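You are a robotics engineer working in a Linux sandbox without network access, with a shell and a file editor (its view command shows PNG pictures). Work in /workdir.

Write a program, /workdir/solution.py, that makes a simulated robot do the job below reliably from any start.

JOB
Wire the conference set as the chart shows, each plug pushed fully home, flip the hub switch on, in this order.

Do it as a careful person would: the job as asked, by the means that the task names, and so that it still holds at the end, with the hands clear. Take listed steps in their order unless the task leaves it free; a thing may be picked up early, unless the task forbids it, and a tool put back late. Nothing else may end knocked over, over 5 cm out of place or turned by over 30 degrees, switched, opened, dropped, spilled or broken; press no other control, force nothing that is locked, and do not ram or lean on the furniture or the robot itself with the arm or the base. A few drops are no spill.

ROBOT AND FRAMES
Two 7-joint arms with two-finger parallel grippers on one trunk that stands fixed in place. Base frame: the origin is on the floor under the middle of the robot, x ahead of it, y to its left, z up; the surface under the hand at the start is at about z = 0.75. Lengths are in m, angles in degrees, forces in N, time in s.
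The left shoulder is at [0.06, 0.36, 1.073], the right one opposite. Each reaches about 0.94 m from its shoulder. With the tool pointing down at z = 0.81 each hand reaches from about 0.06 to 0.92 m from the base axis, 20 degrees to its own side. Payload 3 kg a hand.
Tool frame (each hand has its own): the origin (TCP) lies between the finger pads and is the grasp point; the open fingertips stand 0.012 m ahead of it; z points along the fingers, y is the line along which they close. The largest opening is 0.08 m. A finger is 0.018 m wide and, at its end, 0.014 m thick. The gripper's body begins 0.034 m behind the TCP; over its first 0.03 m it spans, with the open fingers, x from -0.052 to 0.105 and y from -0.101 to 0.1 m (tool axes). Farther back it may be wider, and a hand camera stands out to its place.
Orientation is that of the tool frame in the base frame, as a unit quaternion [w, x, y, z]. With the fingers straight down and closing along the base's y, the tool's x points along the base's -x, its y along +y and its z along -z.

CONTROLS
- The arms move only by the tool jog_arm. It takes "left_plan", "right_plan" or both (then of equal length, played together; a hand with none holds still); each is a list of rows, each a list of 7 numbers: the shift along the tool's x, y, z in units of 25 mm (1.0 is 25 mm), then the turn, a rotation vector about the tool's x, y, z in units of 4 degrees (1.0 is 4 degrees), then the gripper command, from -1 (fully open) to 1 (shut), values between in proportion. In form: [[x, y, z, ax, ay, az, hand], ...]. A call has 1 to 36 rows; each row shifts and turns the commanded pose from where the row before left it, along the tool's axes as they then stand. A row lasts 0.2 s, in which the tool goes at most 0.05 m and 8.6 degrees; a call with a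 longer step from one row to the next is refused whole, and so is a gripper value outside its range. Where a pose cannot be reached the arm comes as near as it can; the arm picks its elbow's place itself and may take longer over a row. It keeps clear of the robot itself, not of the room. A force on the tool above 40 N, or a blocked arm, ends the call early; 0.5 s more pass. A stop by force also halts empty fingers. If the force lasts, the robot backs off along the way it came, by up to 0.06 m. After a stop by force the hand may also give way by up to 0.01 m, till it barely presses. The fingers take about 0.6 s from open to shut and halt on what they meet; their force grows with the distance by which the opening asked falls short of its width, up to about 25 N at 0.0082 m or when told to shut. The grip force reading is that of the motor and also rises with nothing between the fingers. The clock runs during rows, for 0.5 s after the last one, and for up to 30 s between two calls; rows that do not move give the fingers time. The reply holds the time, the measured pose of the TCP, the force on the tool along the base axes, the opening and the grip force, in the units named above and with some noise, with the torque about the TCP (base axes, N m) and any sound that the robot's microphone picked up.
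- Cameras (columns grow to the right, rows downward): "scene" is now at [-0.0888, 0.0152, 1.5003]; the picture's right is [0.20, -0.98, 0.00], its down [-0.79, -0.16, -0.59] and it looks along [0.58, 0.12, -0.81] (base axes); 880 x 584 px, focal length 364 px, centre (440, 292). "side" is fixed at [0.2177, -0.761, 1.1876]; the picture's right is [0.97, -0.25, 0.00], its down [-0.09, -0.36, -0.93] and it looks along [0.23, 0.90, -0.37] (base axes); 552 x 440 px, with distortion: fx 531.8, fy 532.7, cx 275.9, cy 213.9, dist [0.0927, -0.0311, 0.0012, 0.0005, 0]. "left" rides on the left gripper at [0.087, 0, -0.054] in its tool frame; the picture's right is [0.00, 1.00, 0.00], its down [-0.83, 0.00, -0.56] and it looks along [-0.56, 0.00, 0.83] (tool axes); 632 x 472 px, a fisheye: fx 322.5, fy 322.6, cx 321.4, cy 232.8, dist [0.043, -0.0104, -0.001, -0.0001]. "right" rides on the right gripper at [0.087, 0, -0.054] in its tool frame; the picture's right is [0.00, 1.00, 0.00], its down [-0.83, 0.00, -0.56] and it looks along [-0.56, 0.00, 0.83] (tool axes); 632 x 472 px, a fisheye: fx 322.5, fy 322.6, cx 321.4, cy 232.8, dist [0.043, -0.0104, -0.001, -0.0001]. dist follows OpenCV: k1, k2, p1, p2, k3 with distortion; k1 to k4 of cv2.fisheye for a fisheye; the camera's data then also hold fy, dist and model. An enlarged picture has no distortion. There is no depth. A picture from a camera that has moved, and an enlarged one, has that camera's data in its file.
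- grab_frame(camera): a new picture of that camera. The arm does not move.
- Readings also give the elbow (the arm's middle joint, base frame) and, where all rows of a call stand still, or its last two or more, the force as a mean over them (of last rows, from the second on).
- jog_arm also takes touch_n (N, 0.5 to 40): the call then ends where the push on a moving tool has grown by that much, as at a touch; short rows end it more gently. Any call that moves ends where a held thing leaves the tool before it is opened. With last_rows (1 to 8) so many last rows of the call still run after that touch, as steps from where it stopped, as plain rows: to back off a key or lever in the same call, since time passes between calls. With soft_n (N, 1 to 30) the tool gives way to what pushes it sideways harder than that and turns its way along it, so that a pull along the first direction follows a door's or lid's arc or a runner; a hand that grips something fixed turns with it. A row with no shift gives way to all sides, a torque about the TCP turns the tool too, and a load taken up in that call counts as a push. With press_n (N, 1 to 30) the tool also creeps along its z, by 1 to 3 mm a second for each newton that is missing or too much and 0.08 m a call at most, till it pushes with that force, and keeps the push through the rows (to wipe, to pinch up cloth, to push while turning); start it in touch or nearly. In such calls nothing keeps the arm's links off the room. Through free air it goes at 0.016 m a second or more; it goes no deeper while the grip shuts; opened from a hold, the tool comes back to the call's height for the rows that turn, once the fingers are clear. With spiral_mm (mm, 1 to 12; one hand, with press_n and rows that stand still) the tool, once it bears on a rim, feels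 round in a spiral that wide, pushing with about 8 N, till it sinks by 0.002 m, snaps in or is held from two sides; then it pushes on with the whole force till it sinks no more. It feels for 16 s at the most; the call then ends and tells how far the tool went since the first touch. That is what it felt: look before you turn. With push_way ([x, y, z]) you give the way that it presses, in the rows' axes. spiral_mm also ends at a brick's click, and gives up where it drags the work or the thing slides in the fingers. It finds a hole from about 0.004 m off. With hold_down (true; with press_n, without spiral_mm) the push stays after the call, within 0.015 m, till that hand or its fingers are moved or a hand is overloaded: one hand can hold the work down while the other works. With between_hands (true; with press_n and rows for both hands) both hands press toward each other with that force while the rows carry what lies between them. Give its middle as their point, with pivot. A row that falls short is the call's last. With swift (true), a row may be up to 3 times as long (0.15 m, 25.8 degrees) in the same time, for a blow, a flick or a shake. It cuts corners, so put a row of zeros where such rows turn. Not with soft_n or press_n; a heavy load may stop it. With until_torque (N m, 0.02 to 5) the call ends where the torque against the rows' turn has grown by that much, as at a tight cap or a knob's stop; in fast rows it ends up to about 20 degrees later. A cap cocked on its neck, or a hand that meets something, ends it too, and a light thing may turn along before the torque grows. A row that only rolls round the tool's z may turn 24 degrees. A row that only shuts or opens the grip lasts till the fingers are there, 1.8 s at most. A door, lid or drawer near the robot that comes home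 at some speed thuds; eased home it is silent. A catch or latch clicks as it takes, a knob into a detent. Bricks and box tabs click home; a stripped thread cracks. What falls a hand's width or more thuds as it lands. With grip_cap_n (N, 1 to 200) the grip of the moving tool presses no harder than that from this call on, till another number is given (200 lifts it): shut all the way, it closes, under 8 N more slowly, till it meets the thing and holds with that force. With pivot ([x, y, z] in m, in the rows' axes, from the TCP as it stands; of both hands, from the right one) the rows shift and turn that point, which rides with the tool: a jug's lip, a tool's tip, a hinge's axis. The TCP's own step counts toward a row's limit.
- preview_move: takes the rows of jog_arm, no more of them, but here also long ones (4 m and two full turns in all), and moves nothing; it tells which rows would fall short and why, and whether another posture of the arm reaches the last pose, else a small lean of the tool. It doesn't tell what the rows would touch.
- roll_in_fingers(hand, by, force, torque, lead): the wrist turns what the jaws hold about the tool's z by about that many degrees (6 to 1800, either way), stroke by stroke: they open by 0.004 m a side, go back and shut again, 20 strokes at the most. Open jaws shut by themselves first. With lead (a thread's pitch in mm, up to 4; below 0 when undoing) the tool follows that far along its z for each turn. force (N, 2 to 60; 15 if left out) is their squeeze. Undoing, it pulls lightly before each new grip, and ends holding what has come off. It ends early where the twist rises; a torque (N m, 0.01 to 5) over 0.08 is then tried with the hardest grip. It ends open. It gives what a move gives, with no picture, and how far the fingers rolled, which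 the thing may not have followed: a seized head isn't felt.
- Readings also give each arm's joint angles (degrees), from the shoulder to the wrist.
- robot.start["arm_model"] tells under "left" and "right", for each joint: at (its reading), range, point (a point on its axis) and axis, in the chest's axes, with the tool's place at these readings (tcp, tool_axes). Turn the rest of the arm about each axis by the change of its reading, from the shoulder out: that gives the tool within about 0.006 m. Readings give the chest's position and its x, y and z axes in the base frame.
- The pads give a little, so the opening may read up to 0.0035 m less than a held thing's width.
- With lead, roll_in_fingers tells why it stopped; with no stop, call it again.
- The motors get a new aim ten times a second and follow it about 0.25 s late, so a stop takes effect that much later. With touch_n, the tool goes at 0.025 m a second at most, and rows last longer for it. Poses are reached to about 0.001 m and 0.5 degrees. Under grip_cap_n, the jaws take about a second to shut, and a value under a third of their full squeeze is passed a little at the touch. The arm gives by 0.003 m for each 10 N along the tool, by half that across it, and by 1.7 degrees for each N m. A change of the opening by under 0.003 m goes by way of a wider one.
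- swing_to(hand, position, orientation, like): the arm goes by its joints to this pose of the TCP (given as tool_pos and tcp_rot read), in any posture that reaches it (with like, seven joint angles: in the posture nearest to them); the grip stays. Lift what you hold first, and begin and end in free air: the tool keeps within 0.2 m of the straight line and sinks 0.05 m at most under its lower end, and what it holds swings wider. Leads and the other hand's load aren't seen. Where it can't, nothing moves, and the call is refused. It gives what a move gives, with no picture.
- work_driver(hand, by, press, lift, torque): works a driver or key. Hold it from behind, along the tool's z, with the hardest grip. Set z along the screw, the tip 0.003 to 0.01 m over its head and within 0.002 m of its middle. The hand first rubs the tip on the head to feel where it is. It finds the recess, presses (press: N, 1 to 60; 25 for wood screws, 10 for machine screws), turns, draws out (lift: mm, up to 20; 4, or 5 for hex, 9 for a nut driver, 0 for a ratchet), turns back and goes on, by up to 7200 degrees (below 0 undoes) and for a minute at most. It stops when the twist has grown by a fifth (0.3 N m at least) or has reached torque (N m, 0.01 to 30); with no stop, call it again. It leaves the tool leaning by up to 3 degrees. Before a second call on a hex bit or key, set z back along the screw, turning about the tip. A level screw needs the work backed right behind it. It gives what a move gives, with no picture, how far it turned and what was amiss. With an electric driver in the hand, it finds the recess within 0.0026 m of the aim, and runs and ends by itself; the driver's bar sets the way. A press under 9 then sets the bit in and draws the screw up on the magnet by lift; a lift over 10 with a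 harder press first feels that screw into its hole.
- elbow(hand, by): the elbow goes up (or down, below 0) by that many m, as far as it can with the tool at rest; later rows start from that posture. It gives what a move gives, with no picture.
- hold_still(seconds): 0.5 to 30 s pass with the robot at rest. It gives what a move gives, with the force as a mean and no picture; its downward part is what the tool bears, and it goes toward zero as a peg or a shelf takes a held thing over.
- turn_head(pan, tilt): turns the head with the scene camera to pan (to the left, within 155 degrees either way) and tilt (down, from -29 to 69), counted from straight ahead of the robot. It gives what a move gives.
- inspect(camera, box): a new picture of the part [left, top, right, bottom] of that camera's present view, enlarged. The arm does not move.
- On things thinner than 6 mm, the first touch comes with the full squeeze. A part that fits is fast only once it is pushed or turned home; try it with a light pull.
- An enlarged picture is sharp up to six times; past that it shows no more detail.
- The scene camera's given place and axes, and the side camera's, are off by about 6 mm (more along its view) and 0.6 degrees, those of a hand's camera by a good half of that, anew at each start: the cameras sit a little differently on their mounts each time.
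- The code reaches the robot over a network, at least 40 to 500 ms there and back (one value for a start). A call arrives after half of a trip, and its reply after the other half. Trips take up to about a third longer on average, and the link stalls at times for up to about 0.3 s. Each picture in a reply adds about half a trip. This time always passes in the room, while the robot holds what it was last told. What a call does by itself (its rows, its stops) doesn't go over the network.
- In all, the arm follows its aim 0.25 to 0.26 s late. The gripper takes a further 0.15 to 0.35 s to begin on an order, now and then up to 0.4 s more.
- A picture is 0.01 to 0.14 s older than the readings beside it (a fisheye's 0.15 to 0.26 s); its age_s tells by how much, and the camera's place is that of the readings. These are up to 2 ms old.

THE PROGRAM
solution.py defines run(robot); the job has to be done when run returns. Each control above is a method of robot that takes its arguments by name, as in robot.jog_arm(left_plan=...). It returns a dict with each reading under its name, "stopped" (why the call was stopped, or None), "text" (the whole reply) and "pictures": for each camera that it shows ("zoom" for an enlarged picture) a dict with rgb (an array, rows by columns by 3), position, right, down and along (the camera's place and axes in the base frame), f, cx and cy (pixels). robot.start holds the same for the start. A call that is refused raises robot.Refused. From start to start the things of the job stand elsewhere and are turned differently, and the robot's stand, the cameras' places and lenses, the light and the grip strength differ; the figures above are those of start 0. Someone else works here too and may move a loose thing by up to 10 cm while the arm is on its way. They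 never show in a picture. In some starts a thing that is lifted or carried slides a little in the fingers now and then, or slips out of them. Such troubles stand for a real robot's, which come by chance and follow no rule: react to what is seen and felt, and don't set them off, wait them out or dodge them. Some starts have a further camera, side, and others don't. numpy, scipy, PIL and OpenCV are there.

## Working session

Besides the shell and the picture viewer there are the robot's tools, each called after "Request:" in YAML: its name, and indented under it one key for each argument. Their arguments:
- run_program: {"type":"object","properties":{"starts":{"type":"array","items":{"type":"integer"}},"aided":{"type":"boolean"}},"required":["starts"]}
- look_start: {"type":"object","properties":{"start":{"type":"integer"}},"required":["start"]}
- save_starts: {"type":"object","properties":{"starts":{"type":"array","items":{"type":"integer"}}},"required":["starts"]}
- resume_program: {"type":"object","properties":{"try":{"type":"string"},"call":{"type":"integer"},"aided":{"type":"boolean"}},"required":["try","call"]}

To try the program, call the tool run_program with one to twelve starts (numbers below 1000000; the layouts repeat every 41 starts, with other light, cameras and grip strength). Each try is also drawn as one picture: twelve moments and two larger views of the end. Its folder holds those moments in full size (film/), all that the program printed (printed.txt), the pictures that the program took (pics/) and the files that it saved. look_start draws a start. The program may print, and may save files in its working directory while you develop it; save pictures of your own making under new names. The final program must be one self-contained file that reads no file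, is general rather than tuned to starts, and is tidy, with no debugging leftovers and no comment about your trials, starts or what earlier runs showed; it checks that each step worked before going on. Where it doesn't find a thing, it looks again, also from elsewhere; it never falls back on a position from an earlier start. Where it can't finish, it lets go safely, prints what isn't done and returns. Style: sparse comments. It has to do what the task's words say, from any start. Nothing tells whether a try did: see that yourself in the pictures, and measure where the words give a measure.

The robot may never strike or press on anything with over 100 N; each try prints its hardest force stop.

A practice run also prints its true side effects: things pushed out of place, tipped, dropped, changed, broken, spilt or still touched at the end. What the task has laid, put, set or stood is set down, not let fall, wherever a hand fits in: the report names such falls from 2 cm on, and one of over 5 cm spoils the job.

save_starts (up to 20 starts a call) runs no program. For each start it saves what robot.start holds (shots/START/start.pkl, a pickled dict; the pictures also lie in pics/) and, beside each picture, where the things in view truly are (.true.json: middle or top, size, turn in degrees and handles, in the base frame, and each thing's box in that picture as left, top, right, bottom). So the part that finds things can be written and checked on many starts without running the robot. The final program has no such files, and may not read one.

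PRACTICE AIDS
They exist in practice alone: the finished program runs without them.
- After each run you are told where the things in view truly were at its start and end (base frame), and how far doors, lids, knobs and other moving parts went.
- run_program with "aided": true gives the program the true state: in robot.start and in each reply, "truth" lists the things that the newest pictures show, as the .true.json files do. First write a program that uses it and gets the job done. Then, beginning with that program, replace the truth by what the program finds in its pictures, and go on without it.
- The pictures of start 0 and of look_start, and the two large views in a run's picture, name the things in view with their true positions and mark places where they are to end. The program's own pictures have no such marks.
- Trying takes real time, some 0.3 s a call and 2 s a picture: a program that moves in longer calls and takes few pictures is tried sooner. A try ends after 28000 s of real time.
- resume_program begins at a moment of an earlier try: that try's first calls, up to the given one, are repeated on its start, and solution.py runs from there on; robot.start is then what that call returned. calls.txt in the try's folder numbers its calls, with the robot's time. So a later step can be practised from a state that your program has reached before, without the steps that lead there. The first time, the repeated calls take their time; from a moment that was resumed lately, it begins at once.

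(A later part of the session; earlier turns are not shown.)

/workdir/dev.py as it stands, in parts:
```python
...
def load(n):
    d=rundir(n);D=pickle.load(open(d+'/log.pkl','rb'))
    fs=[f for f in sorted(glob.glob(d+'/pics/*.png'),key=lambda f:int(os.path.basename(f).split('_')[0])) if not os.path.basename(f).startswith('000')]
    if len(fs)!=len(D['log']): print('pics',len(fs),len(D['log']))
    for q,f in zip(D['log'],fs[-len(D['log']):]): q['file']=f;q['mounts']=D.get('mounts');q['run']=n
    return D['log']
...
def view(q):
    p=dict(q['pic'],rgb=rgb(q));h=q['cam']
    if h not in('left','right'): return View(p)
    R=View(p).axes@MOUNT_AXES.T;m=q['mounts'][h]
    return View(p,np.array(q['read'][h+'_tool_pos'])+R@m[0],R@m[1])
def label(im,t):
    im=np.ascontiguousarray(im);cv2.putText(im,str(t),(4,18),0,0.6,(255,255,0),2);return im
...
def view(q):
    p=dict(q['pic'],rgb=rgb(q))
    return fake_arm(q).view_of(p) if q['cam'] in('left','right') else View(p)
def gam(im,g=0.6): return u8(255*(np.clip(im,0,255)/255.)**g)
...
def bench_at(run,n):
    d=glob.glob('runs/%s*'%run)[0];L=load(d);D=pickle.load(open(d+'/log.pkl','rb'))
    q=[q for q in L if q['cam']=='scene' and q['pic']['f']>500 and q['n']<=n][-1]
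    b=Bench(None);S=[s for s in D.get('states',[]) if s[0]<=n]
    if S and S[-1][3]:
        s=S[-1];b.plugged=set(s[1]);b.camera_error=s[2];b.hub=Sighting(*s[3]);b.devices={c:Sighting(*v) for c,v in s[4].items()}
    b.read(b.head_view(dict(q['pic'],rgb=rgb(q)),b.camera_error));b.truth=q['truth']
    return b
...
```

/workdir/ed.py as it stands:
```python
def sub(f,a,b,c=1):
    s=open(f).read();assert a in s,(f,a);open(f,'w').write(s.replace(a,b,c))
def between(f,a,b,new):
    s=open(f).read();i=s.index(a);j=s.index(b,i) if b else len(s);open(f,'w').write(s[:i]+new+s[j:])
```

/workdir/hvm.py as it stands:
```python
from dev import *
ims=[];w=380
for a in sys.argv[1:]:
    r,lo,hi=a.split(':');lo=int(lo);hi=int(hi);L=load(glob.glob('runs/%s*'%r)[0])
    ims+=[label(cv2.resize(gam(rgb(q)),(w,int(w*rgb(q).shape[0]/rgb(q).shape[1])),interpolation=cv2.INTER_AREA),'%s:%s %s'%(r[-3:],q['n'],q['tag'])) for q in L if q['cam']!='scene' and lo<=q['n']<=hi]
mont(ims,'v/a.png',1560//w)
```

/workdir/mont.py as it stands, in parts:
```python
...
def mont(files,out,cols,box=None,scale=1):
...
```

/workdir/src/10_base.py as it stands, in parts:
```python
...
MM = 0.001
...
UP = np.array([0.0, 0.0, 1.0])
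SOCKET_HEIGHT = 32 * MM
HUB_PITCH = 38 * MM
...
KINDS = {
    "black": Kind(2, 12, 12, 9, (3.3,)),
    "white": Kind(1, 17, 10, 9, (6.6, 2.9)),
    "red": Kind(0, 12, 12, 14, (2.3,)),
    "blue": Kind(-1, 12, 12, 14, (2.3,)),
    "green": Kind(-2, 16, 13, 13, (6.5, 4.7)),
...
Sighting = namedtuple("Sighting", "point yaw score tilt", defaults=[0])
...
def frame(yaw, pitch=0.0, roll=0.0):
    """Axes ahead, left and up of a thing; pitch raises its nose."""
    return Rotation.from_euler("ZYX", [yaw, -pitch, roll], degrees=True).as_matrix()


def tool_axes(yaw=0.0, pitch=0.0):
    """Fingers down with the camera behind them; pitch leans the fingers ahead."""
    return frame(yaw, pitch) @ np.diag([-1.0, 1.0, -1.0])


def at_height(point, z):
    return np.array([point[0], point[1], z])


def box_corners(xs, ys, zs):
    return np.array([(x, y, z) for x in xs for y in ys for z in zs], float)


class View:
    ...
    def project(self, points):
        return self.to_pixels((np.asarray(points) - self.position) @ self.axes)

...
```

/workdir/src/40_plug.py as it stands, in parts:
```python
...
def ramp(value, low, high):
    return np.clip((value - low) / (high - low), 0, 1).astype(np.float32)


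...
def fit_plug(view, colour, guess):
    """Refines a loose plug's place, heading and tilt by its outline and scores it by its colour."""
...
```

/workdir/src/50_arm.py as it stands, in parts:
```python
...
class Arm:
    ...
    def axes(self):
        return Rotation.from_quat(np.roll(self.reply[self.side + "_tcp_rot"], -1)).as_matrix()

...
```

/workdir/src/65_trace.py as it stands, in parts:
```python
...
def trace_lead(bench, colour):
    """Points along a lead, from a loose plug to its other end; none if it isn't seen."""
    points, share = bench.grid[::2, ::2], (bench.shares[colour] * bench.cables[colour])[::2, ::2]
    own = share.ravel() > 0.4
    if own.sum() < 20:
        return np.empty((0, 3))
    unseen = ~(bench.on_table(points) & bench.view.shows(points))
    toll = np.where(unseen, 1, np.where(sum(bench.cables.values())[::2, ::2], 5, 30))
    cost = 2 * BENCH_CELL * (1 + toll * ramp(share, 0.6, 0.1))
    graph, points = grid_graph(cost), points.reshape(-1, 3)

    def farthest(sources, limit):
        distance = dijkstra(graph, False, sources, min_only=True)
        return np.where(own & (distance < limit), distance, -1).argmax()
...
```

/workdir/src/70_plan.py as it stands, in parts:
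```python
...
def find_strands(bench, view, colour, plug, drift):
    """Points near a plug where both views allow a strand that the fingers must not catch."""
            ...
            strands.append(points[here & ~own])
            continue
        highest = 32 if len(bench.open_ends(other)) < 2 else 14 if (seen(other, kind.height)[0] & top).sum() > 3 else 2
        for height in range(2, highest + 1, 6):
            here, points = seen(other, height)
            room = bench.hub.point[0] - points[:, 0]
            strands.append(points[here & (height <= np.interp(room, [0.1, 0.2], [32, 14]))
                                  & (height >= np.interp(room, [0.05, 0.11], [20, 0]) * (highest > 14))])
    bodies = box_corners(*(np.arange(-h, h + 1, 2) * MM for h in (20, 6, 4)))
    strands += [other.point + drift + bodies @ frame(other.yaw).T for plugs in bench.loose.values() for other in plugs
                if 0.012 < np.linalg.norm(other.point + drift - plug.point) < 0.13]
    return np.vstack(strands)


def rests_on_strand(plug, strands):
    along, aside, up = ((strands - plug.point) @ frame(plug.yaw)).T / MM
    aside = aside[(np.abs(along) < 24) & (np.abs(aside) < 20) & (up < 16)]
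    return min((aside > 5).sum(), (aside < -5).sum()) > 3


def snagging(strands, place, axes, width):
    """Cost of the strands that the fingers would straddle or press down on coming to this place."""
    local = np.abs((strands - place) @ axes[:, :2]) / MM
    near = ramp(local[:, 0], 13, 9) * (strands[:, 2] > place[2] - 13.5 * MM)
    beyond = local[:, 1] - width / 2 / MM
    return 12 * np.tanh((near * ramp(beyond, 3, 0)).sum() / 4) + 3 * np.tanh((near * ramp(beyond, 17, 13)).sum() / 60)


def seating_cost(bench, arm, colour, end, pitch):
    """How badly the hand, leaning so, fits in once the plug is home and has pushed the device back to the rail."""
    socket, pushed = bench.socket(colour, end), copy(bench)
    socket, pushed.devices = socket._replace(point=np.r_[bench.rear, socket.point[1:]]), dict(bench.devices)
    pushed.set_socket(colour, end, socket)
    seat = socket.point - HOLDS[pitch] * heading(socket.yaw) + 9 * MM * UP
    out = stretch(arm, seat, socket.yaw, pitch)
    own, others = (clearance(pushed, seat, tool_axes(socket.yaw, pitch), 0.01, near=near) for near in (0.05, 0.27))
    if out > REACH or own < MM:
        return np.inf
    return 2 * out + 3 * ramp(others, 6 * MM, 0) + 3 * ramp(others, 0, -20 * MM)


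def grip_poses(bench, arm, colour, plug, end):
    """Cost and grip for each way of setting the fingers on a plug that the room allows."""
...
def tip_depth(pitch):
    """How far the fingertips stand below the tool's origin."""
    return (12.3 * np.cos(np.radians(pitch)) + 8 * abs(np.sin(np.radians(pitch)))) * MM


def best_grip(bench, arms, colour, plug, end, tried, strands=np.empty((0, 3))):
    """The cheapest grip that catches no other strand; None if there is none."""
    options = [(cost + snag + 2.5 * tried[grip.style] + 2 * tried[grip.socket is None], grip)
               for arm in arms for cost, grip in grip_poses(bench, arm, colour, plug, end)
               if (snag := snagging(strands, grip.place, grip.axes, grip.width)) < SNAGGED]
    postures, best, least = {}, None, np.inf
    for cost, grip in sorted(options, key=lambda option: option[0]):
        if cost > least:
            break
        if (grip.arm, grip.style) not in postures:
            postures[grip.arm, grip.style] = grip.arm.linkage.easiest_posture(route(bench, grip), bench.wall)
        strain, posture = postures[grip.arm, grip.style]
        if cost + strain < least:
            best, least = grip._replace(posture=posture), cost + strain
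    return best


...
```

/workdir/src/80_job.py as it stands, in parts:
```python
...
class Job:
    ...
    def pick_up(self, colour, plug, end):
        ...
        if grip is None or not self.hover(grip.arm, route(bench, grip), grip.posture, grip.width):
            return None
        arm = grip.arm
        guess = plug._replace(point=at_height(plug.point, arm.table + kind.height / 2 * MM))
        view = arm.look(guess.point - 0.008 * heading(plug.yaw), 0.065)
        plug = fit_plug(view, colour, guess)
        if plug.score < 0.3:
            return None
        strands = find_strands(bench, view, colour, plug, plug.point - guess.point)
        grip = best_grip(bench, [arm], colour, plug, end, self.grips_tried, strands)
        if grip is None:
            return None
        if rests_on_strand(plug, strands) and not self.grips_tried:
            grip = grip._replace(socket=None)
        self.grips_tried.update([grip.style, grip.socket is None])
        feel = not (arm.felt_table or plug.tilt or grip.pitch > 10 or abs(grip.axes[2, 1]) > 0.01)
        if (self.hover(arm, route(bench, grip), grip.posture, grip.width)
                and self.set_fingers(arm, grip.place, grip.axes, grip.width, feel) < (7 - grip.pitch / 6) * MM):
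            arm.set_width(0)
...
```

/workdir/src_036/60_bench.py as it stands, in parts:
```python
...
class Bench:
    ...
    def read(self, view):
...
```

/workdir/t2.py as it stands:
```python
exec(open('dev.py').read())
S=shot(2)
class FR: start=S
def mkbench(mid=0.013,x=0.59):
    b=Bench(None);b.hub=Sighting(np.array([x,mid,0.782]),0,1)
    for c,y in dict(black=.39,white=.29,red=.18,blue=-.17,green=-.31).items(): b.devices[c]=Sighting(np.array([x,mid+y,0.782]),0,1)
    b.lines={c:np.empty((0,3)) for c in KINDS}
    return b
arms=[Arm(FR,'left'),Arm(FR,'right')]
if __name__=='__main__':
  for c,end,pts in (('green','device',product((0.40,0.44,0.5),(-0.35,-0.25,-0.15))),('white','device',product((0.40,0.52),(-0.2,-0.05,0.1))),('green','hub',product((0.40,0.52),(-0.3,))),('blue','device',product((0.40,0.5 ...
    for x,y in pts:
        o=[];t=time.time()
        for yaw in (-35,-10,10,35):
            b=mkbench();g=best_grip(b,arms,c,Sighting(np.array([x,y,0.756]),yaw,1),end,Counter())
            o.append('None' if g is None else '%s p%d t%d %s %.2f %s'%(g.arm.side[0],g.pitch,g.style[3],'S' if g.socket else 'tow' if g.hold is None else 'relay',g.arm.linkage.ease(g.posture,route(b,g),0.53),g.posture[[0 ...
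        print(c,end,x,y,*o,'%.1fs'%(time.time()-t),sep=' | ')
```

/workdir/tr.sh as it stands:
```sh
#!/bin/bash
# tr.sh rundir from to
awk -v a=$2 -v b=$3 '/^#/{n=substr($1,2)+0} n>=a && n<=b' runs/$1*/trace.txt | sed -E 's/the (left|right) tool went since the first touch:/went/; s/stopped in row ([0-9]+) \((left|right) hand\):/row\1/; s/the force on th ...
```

View /workdir/v/a.png

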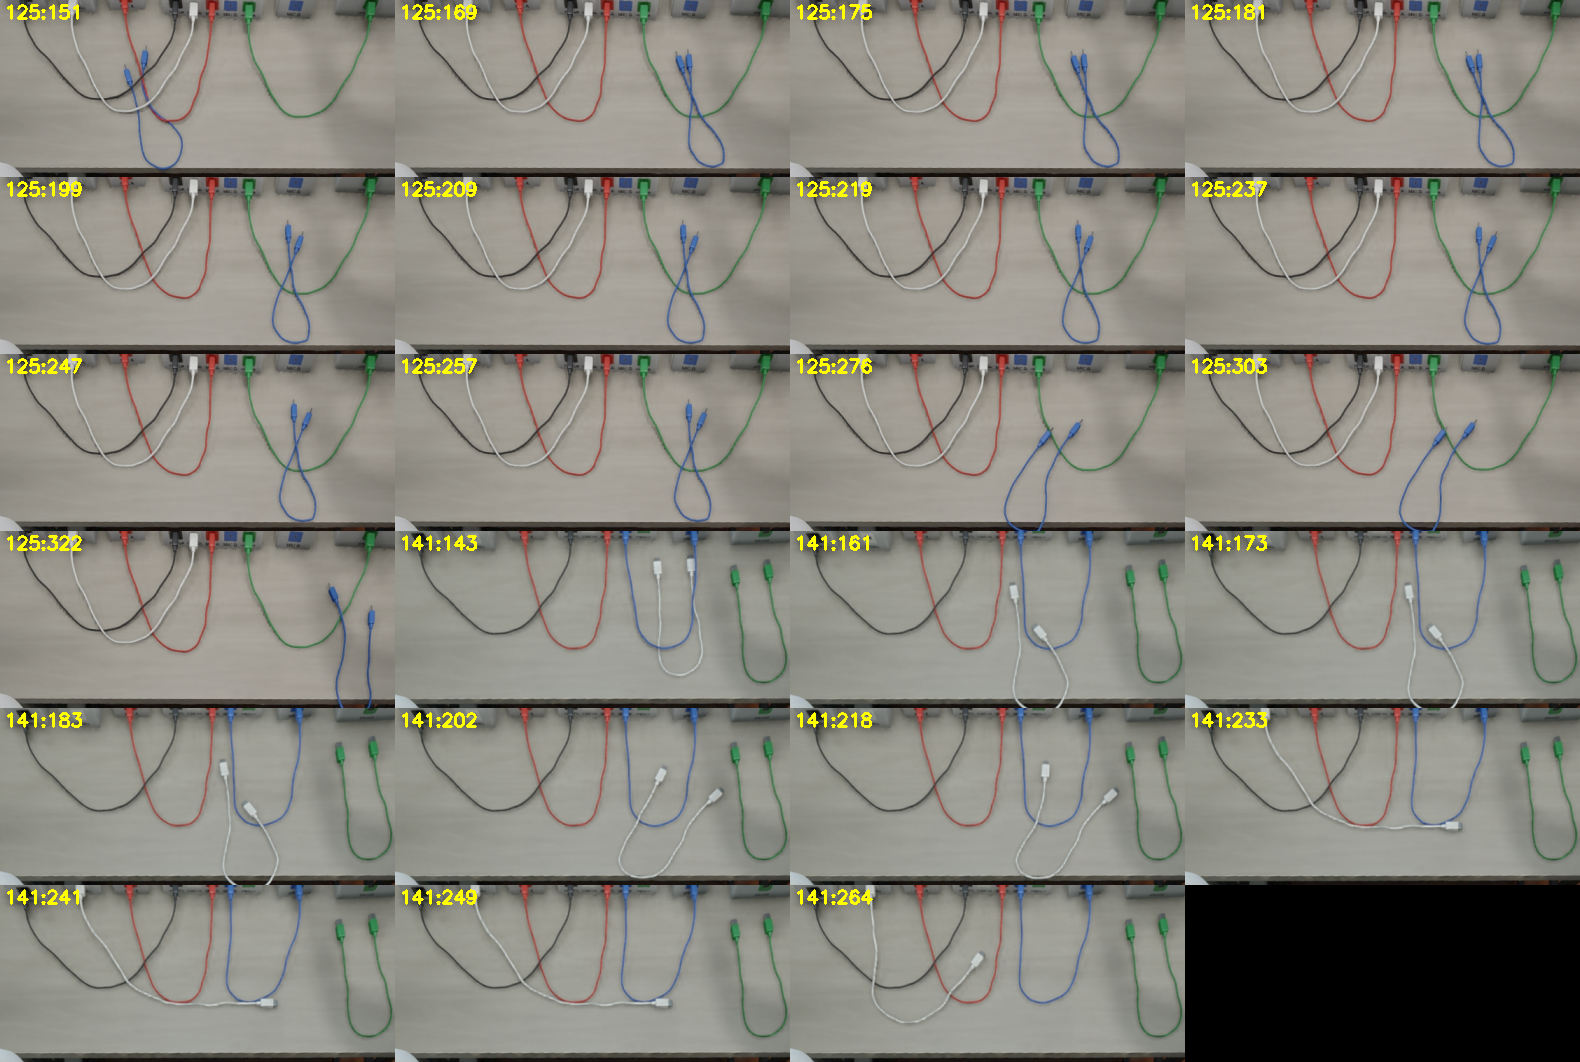

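```bash
cd /workdir && cat > t23.py <<'E'
exec(open('t2.py').read().split("if __name__")[0])
import re
from multiprocessing import Pool
def job(a):
    d,nb,n,c,end,f=a;b=bench_at(d[5:],nb);q={q['n']:q for q in load(d)}[n];v=view(q)
    g=min(b.loose[c],key=lambda p:np.linalg.norm(p.point[:2]-np.array(f[:2])*MM));g=g._replace(point=at_height(g.point,0.75+KINDS[c].height/2*MM))
    p=fit_plug(v,c,g);s=find_strands(b,v,c,p,p.point-g.point);arm=arms[q['cam']=='right']
    G=best_grip(b,[arm],c,p,end,Counter(),s)
    sn=[snagging(s,x.place,x.axes,x.width) for _,x in grip_poses(b,arm,c,p,end)]
    im=gam(v.rgb);
    for x,y in v.project(s).astype(int): cv2.circle(im,(int(x),int(y)),2,(255,255,0),-1)
    t='%s:%d %s'%(d[14:],n,'None %.1f/%d'%(min(sn,default=-1),len(sn)) if G is None else 'p%d h%.0f'%(G.pitch,G.hold[0]*1000))
    return t,G is None,label(cv2.resize(im,(260,260),interpolation=cv2.INTER_AREA),t)
if __name__=='__main__':
    J=[]
    for d in sorted(glob.glob('runs/'+sys.argv[1]+'*')):
        prev='';last=None
        for l in open(d+'/trace.txt'):
            if '> bench' in l: nb=int(l.split()[2])
            if l[0]=='#': n=int(l.split()[0][1:])
            if '> best_grip' in l and l.strip().endswith('None') and 'fit_plug' in prev:
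                f=[float(x) for x in re.findall(r'-?\d+\.?\d*',prev)]
                if last is None or np.hypot(f[0]-last[0],f[1]-last[1])>4: J.append((d,nb,n+1,l.split()[2],l.split()[3] if len(l.split())>4 else None,f))
                last=f
            prev=l
    cv2.setNumThreads(1)
    R=Pool(4).map(job,J);print(len(R),[r[0] for r in R if not r[1]])
    mont([r[2] for r in R if r[1]],'v/a.png',6)
E
OMP_NUM_THREADS=1 python t23.py '03[4-9]'
```

```text
15 ['90:90 p0 h-8', '95:119 p0 h-8', '125:172 p0 h-8', '129:134 p0 h-8', '141:237 p14 h-8', '6:113 p14 h-8', '6:217 p0 h-8']
```

View /workdir/v/a.png

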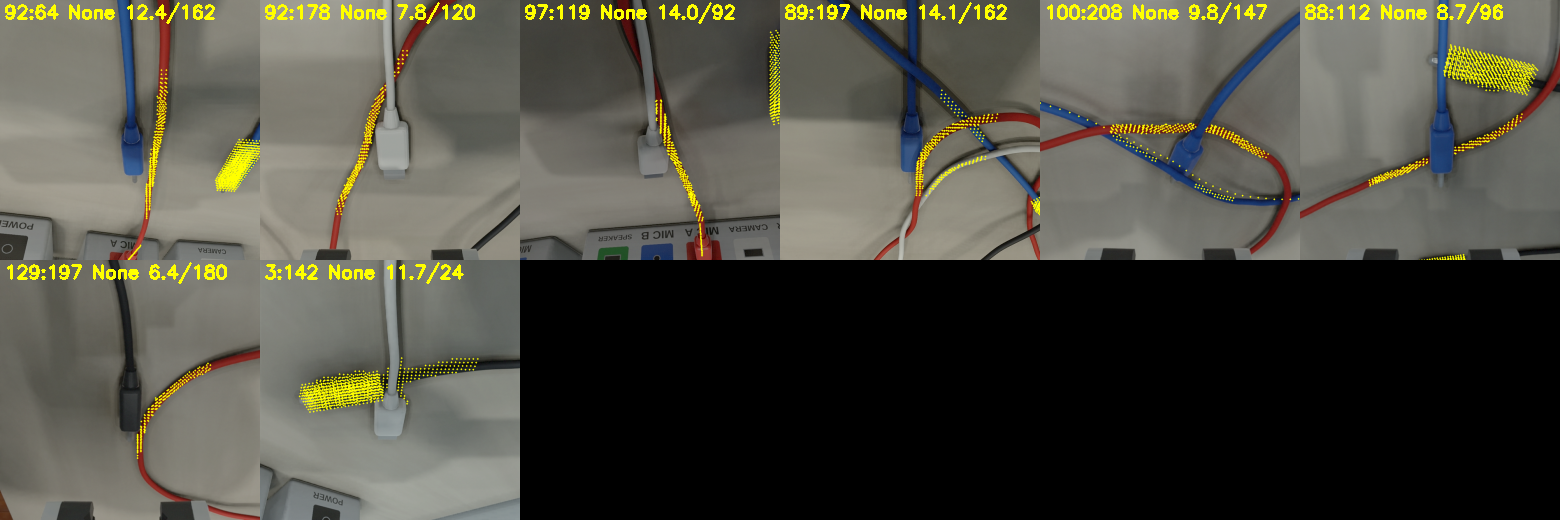

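```bash
cd /workdir && (./tr.sh 037_start125 200 216; ./tr.sh 037_start125 340 352; ./tr.sh 037_start141 162 180; ./tr.sh 037_start141 296 330 )| grep "fit_plug\|best_grip\|pick_up \[\|touch" | cut -c1-130; python hvm.py 037_start125:200:216 037_start141:162:180 037_start141:296:316
```

```text
 > fit_plug blue S([ 491.9 -144.7] 2.5 0.88)
 > best_grip blue hub Grip(r [ 488. -145.] yaw 2 p0 roll 0 style (False, 0, 0) hold [-18. 0. 6.3])
#204 433.6 r set_fingers [ 488.1 -144.4 774.1] F [-0.9, 0.2, 0.0] w 0.0223 touch
 > best_grip blue hub Grip(r [ 483. -145.] yaw 3 p8 roll 0 style (False, 8, 0) hold [-22. 0. 7.3])
 > fit_plug blue S([ 491.9 -144.7] 2.5 0.89)
 > best_grip blue hub Grip(r [ 484. -145.] yaw 2 p8 roll 0 style (False, 8, 0) hold [-22. 0. 7.3])
#214 448.7 r set_fingers [ 484.1 -145.1 775.5] F [0.4, -0.1, 0.0] w 0.0223 touch
 > fit_plug blue S([ 434.9 -318.7] -59.0 0.89)
 > best_grip blue device Grip(l [ 429. -308.] yaw -59 p20 roll 0 style (False, 20, 0) hold [-26. 0. 8.3])
#344 735.0 l pick_up [ 429. -309.6 765.5] F [0.4, -0.9, -0.5] w 0.0114 
#345 738.1 l pick_up [ 429.2 -309.5 824.9] F [-0.4, -0.2, -0.1] w 0.0114 
#349 749.4 l push_in [ 564.6 -158.7 791.2] F [-3.5, -1.3, -0.9] w 0.0114 touch
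#350 751.1 l push_in [ 566.1 -158.9 791.1] F [0.0, 0.2, -1.0] w 0.0114 touch
 > fit_plug white S([478.6 -11.1] 9.0 0.76)
 > best_grip white device Grip(r [463. -14.] yaw 9 p25 roll 0 style (False, 25, 0) hold [-30. 0. 9.5])
#167 348.6 r set_fingers [462. -13.2 768.5] F [0.3, -0.5, 0.5] w 0.0242 touch
 > best_grip white device Grip(l [467. -14.] yaw 8 p20 roll 0 style (False, 20, 0) hold [-26. 0. 9.3])
 > fit_plug white S([478.9 -10.9] 9.0 0.74)
 > best_grip white device Grip(l [467. -13.] yaw 9 p20 roll 0 style (False, 20, 0) hold [-26. 0. 9.3])
#178 368.2 l set_fingers [467.5 -13.4 768.5] F [0.4, 0.0, 1.1] w 0.0234 touch
 > fit_plug green S([ 523.5 -328.7] -30.0 0.87)
 > best_grip green device Grip(l [ 513. -323.] yaw -30 p20 roll 0 style (True, 20, 0) hold [-26. 0. 7.8])
#301 623.3 l pick_up [ 513.1 -322.8 764.8] F [0.4, 0.0, -0.9] w 0.0154 
#302 625.7 l pick_up [ 490.6 -322.3 825. ] F [-0.2, -0.8, 0.1] w 0.0154 
#304 629.5 l lay_down [ 459.9 -315.1 764.9] F [0.9, 0.3, 0.9] w 0.0154 touch
 > best_grip green device Grip(r [ 471. -316.] yaw -44 p0 roll 0 style (True, 0, 0) hold [-18. 0. 5.8])
 > fit_plug green S([ 473.7 -319. ] -44.0 0.91)
 > best_grip green device Grip(r [ 471. -316.] yaw -44 p0 roll 0 style (True, 0, 0) hold [-18. 0. 5.8])
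#318 652.5 r pick_up [ 470.8 -316.1 763.1] F [-0.1, -0.4, 0.0] w 0.0151 
#319 655.1 r pick_up [ 470.9 -315.5 825. ] F [0.5, 0.7, -0.1] w 0.0151 
#321 658.8 r lay_down [ 459.2 -314.2 763.1] F [0.2, 0.6, 0.0] w 0.0151 touch
 > best_grip green device Grip(r [ 460. -307.] yaw -25 p25 roll 0 style (False, 25, 20) hold [-30. 0. 8.])
 > fit_plug green S([ 470.3 -319.6] -47.0 0.89)
 > best_grip green device Grip(r [ 459. -308.] yaw -27 p25 roll 0 style (False, 25, 20) hold [-30. 0. 8.])
```

View /workdir/v/a.png

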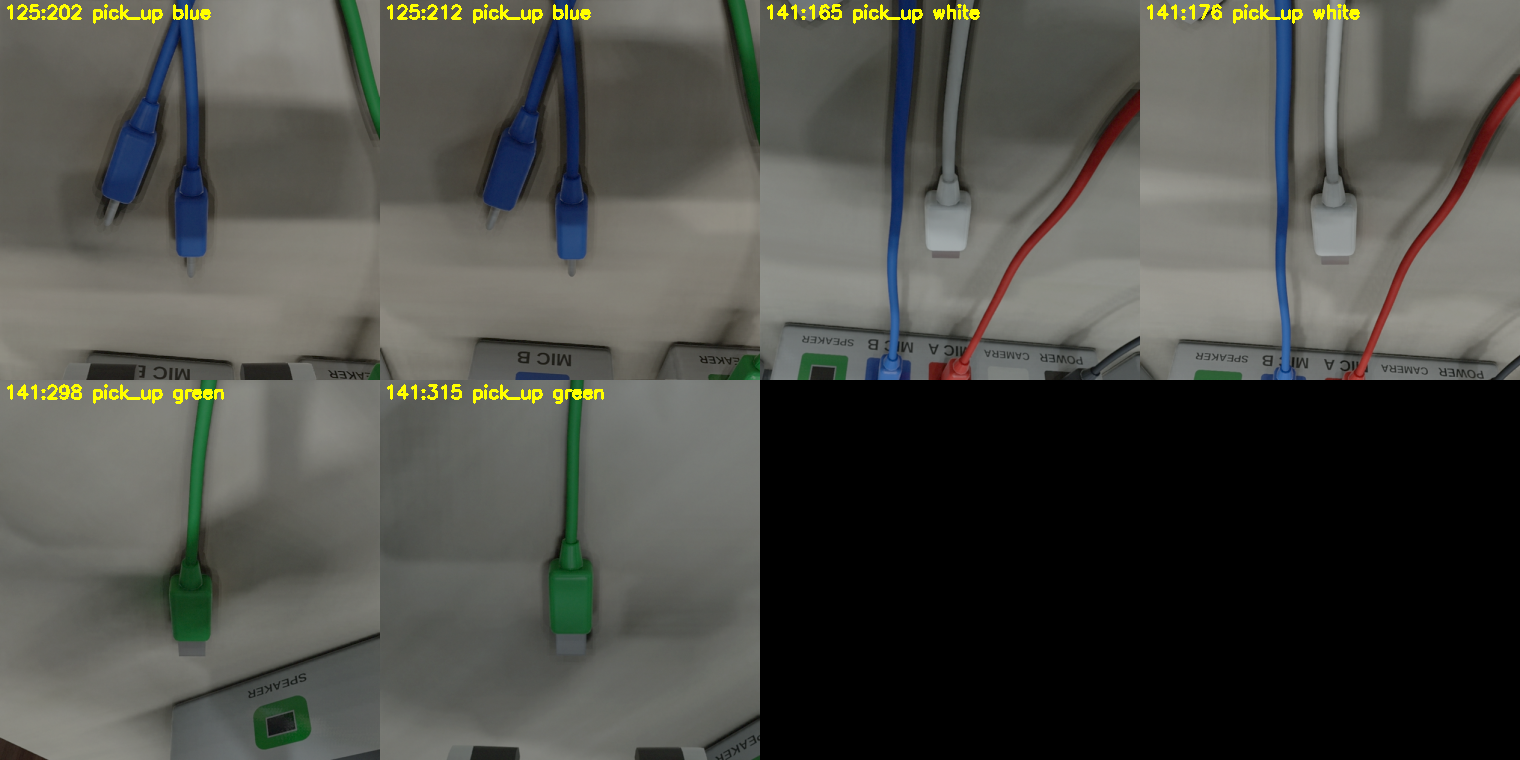

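```bash
cd /workdir && cat > t24.py <<'E'
exec(open('t2.py').read().split("if __name__")[0])
import re
from multiprocessing import Pool
def job(a):
    d,nb,n,c,f,g,out=a
    try:
        b=bench_at(d[5:],nb);q={q['n']:q for q in load(d)}[n];v=view(q)
        g0=min(b.loose[c],key=lambda p:np.linalg.norm(p.point[:2]-np.array(f[:2])*MM));g0=g0._replace(point=at_height(g0.point,0.75+KINDS[c].height/2*MM))
    except Exception: return None
    p=Sighting(np.array([f[0]*MM,f[1]*MM,g0.point[2]]),f[2],1);s=find_strands(b,v,c,p,p.point-g0.point)
    b.loose={};k=len(find_strands(b,v,c,p,p.point-g0.point))
    x,y,yaw,pitch,roll=g[:5];axes=frame(yaw,0,roll)@tool_axes(0,pitch);place=np.array([x*MM,y*MM,0.75+tip_depth(pitch)+(0.003 if roll else 0)]);width=out[1]
    local = np.abs((s - place) @ axes[:, :2]) / MM
    near = ramp(local[:, 0], 13, 9) * (s[:, 2] > place[2] - 13.5 * MM);u=near*ramp(local[:, 1] - width / 2 / MM,17,13)
    return '%s:%d %s p%d r%d'%(d[14:],n,c[:3],pitch,roll),round(u[:k].sum()),round(u[k:].sum()),round(out[0]-place[2]*1000,1),out[2]
if __name__=='__main__':
    J=[]
    for d in sorted(glob.glob('runs/'+sys.argv[1]+'*')):
        prev='';cur=None
        for l in open(d+'/trace.txt'):
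            N=[float(x) for x in re.findall(r'-?\d+\.?\d*',l)]
            if '> bench' in l: nb=int(l.split()[2])
            if l[0]=='#': n=int(N[0])
            if '> best_grip' in l and 'Grip' in l and 'fit_plug' in prev: cur=[d,nb,n+1,l.split()[2],[float(x) for x in re.findall(r'-?\d+\.?\d*',prev)],N];z=None
            if cur and 'set_fingers' in l: z=(N[4],N[8])
            if cur and '> pick_up' in l:
                if z: J.append(cur+[(*z,'Grip' in l)])
                cur=None
            prev=l
    cv2.setNumThreads(1)
    R=[r for r in Pool(4).map(job,J) if r];print(len(R))
    print(*['%s s%d b%d dz%.1f %s'%r for r in sorted(R,key=lambda r:r[1]+r[2]) if r[1]+r[2]>8 or not r[4] or r[3]>2],sep=' | ')
E
time OMP_NUM_THREADS=1 python t24.py '03[5-7]'
```

```text
261
83:48 bla p0 r0 s0 b0 dz2.1 True | 83:98 bla p0 r0 s0 b0 dz2.4 True | 96:81 blu p0 r0 s0 b0 dz2.1 True | 98:112 bla p0 r0 s0 b0 dz2.3 True | 100:214 bla p0 r0 s0 b0 dz2.1 True | 87:62 bla p0 r0 s0 b0 dz2.5 True | 87:77 whi p25 r0 s0 b0 dz2.6 True | 95:194 gre p25 r0 s0 b0 dz2.3 True | 123:202 blu p14 r0 s0 b0 dz2.1 True | 126:92 whi p0 r0 s0 b0 dz2.1 True | 131:123 gre p25 r0 s0 b0 dz2.1 True | 132:46 bla p20 r0 s0 b0 dz2.2 True | 132:61 bla p0 r0 s0 b0 dz2.4 True | 132:159 gre p25 r0 s0 b0 dz2.1 True | 141:221 whi p25 r0 s0 b0 dz2.7 True | 141:282 gre p0 r0 s0 b0 dz2.2 True | 82:86 bla p0 r0 s4 b0 dz3.6 True | 123:86 bla p0 r0 s4 b0 dz3.9 True | 83:187 gre p25 r0 s10 b0 dz1.5 True | 100:299 whi p25 r-8 s12 b0 dz15.1 False | 126:176 blu p8 r0 s13 b0 dz1.1 True | 101:238 whi p25 r0 s20 b0 dz1.6 True | 125:240 blu p0 r0 s4 b19 dz11.9 False | 125:250 blu p0 r0 s7 b22 dz11.7 False | 123:102 whi p25 r0 s37 b0 dz1.6 True | 82:102 whi p25 r0 s41 b0 dz1.6 True | 96:96 bla p8 r0 s56 b0 dz3.5 True | 96:147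 whi p0 r0 s68 b0 dz4.0 True | 96:164 whi p0 r-8 s90 b0 dz1.6 True | 125:202 blu p0 r0 s14 b89 dz11.8 False | 141:66 blu p0 r0 s105 b0 dz4.0 True | 141:176 whi p20 r0 s107 b0 dz4.4 False | 141:165 whi p25 r0 s110 b0 dz4.0 False | 125:212 blu p8 r0 s19 b121 dz12.1 False | 84:176 blu p0 r0 s50 b330 dz11.8 False | 84:186 blu p8 r0 s57 b335 dz12.0 False
real	3m0.738s
user	5m39.073s
sys	0m18.663s
```

```bash
cd /workdir && python - <<'E'
from ed import *
P='src/70_plan.py';J='src/80_job.py'
between(P,'    bodies = box_corners(*(np.arange(-h','def rests_on_strand','''    return np.vstack(strands)


def find_bodies(bench, plug, drift):
    """Points in the other loose plugs near a plug."""
    body = box_corners(*(np.arange(-half, half + 1, 2) * MM for half in (18, 6, 4)))
    return np.vstack([NO_POINTS] + [other.point + drift + body @ frame(other.yaw).T for plugs in bench.loose.values()
                                    for other in plugs if 0.012 < np.linalg.norm(other.point + drift - plug.point) < 0.13])


''')
between(P,'def snagging','def seating_cost','''def snagging(grip, strands, bodies):
    """Cost of the strands and plugs that the fingers would straddle or come down on."""
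    def within(points, margin):
        along, aside = np.abs((points[points[:, 2] > grip.place[2] - 13.5 * MM] - grip.place) @ grip.axes[:, :2]).T / MM
        return (ramp(along, 13, 9) * ramp(aside - grip.width / 2 / MM, margin + 3, margin)).sum()

    return (12 * np.tanh(within(strands, 0) / 4) + (3 + grip.pitch / 5) * np.tanh(within(strands, 13.5) / 60)
            + within(bodies, 13.5) / 3)


''')
sub(P,'tried, strands=np.empty((0, 3))):','tried, strands=NO_POINTS, bodies=NO_POINTS):')
sub(P,'snagging(strands, grip.place, grip.axes, grip.width)','snagging(grip, strands, bodies)')
sub('src/10_base.py','SOCKET_HEIGHT = 32','NO_POINTS = np.empty((0, 3))\nSOCKET_HEIGHT = 32')
sub('src/65_trace.py','return np.empty((0, 3))','return NO_POINTS')
sub(J,'''        strands = find_strands(bench, view, colour, plug, plug.point - guess.point)
        grip = best_grip(bench, [arm], colour, plug, end, self.grips_tried, strands)
''','''        drift = plug.point - guess.point
        strands = find_strands(bench, view, colour, plug, drift)
        grip = best_grip(bench, [arm], colour, plug, end, self.grips_tried, strands, find_bodies(bench, plug, drift))
''')
E
./build.sh dev
```

```text
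(no output)
```

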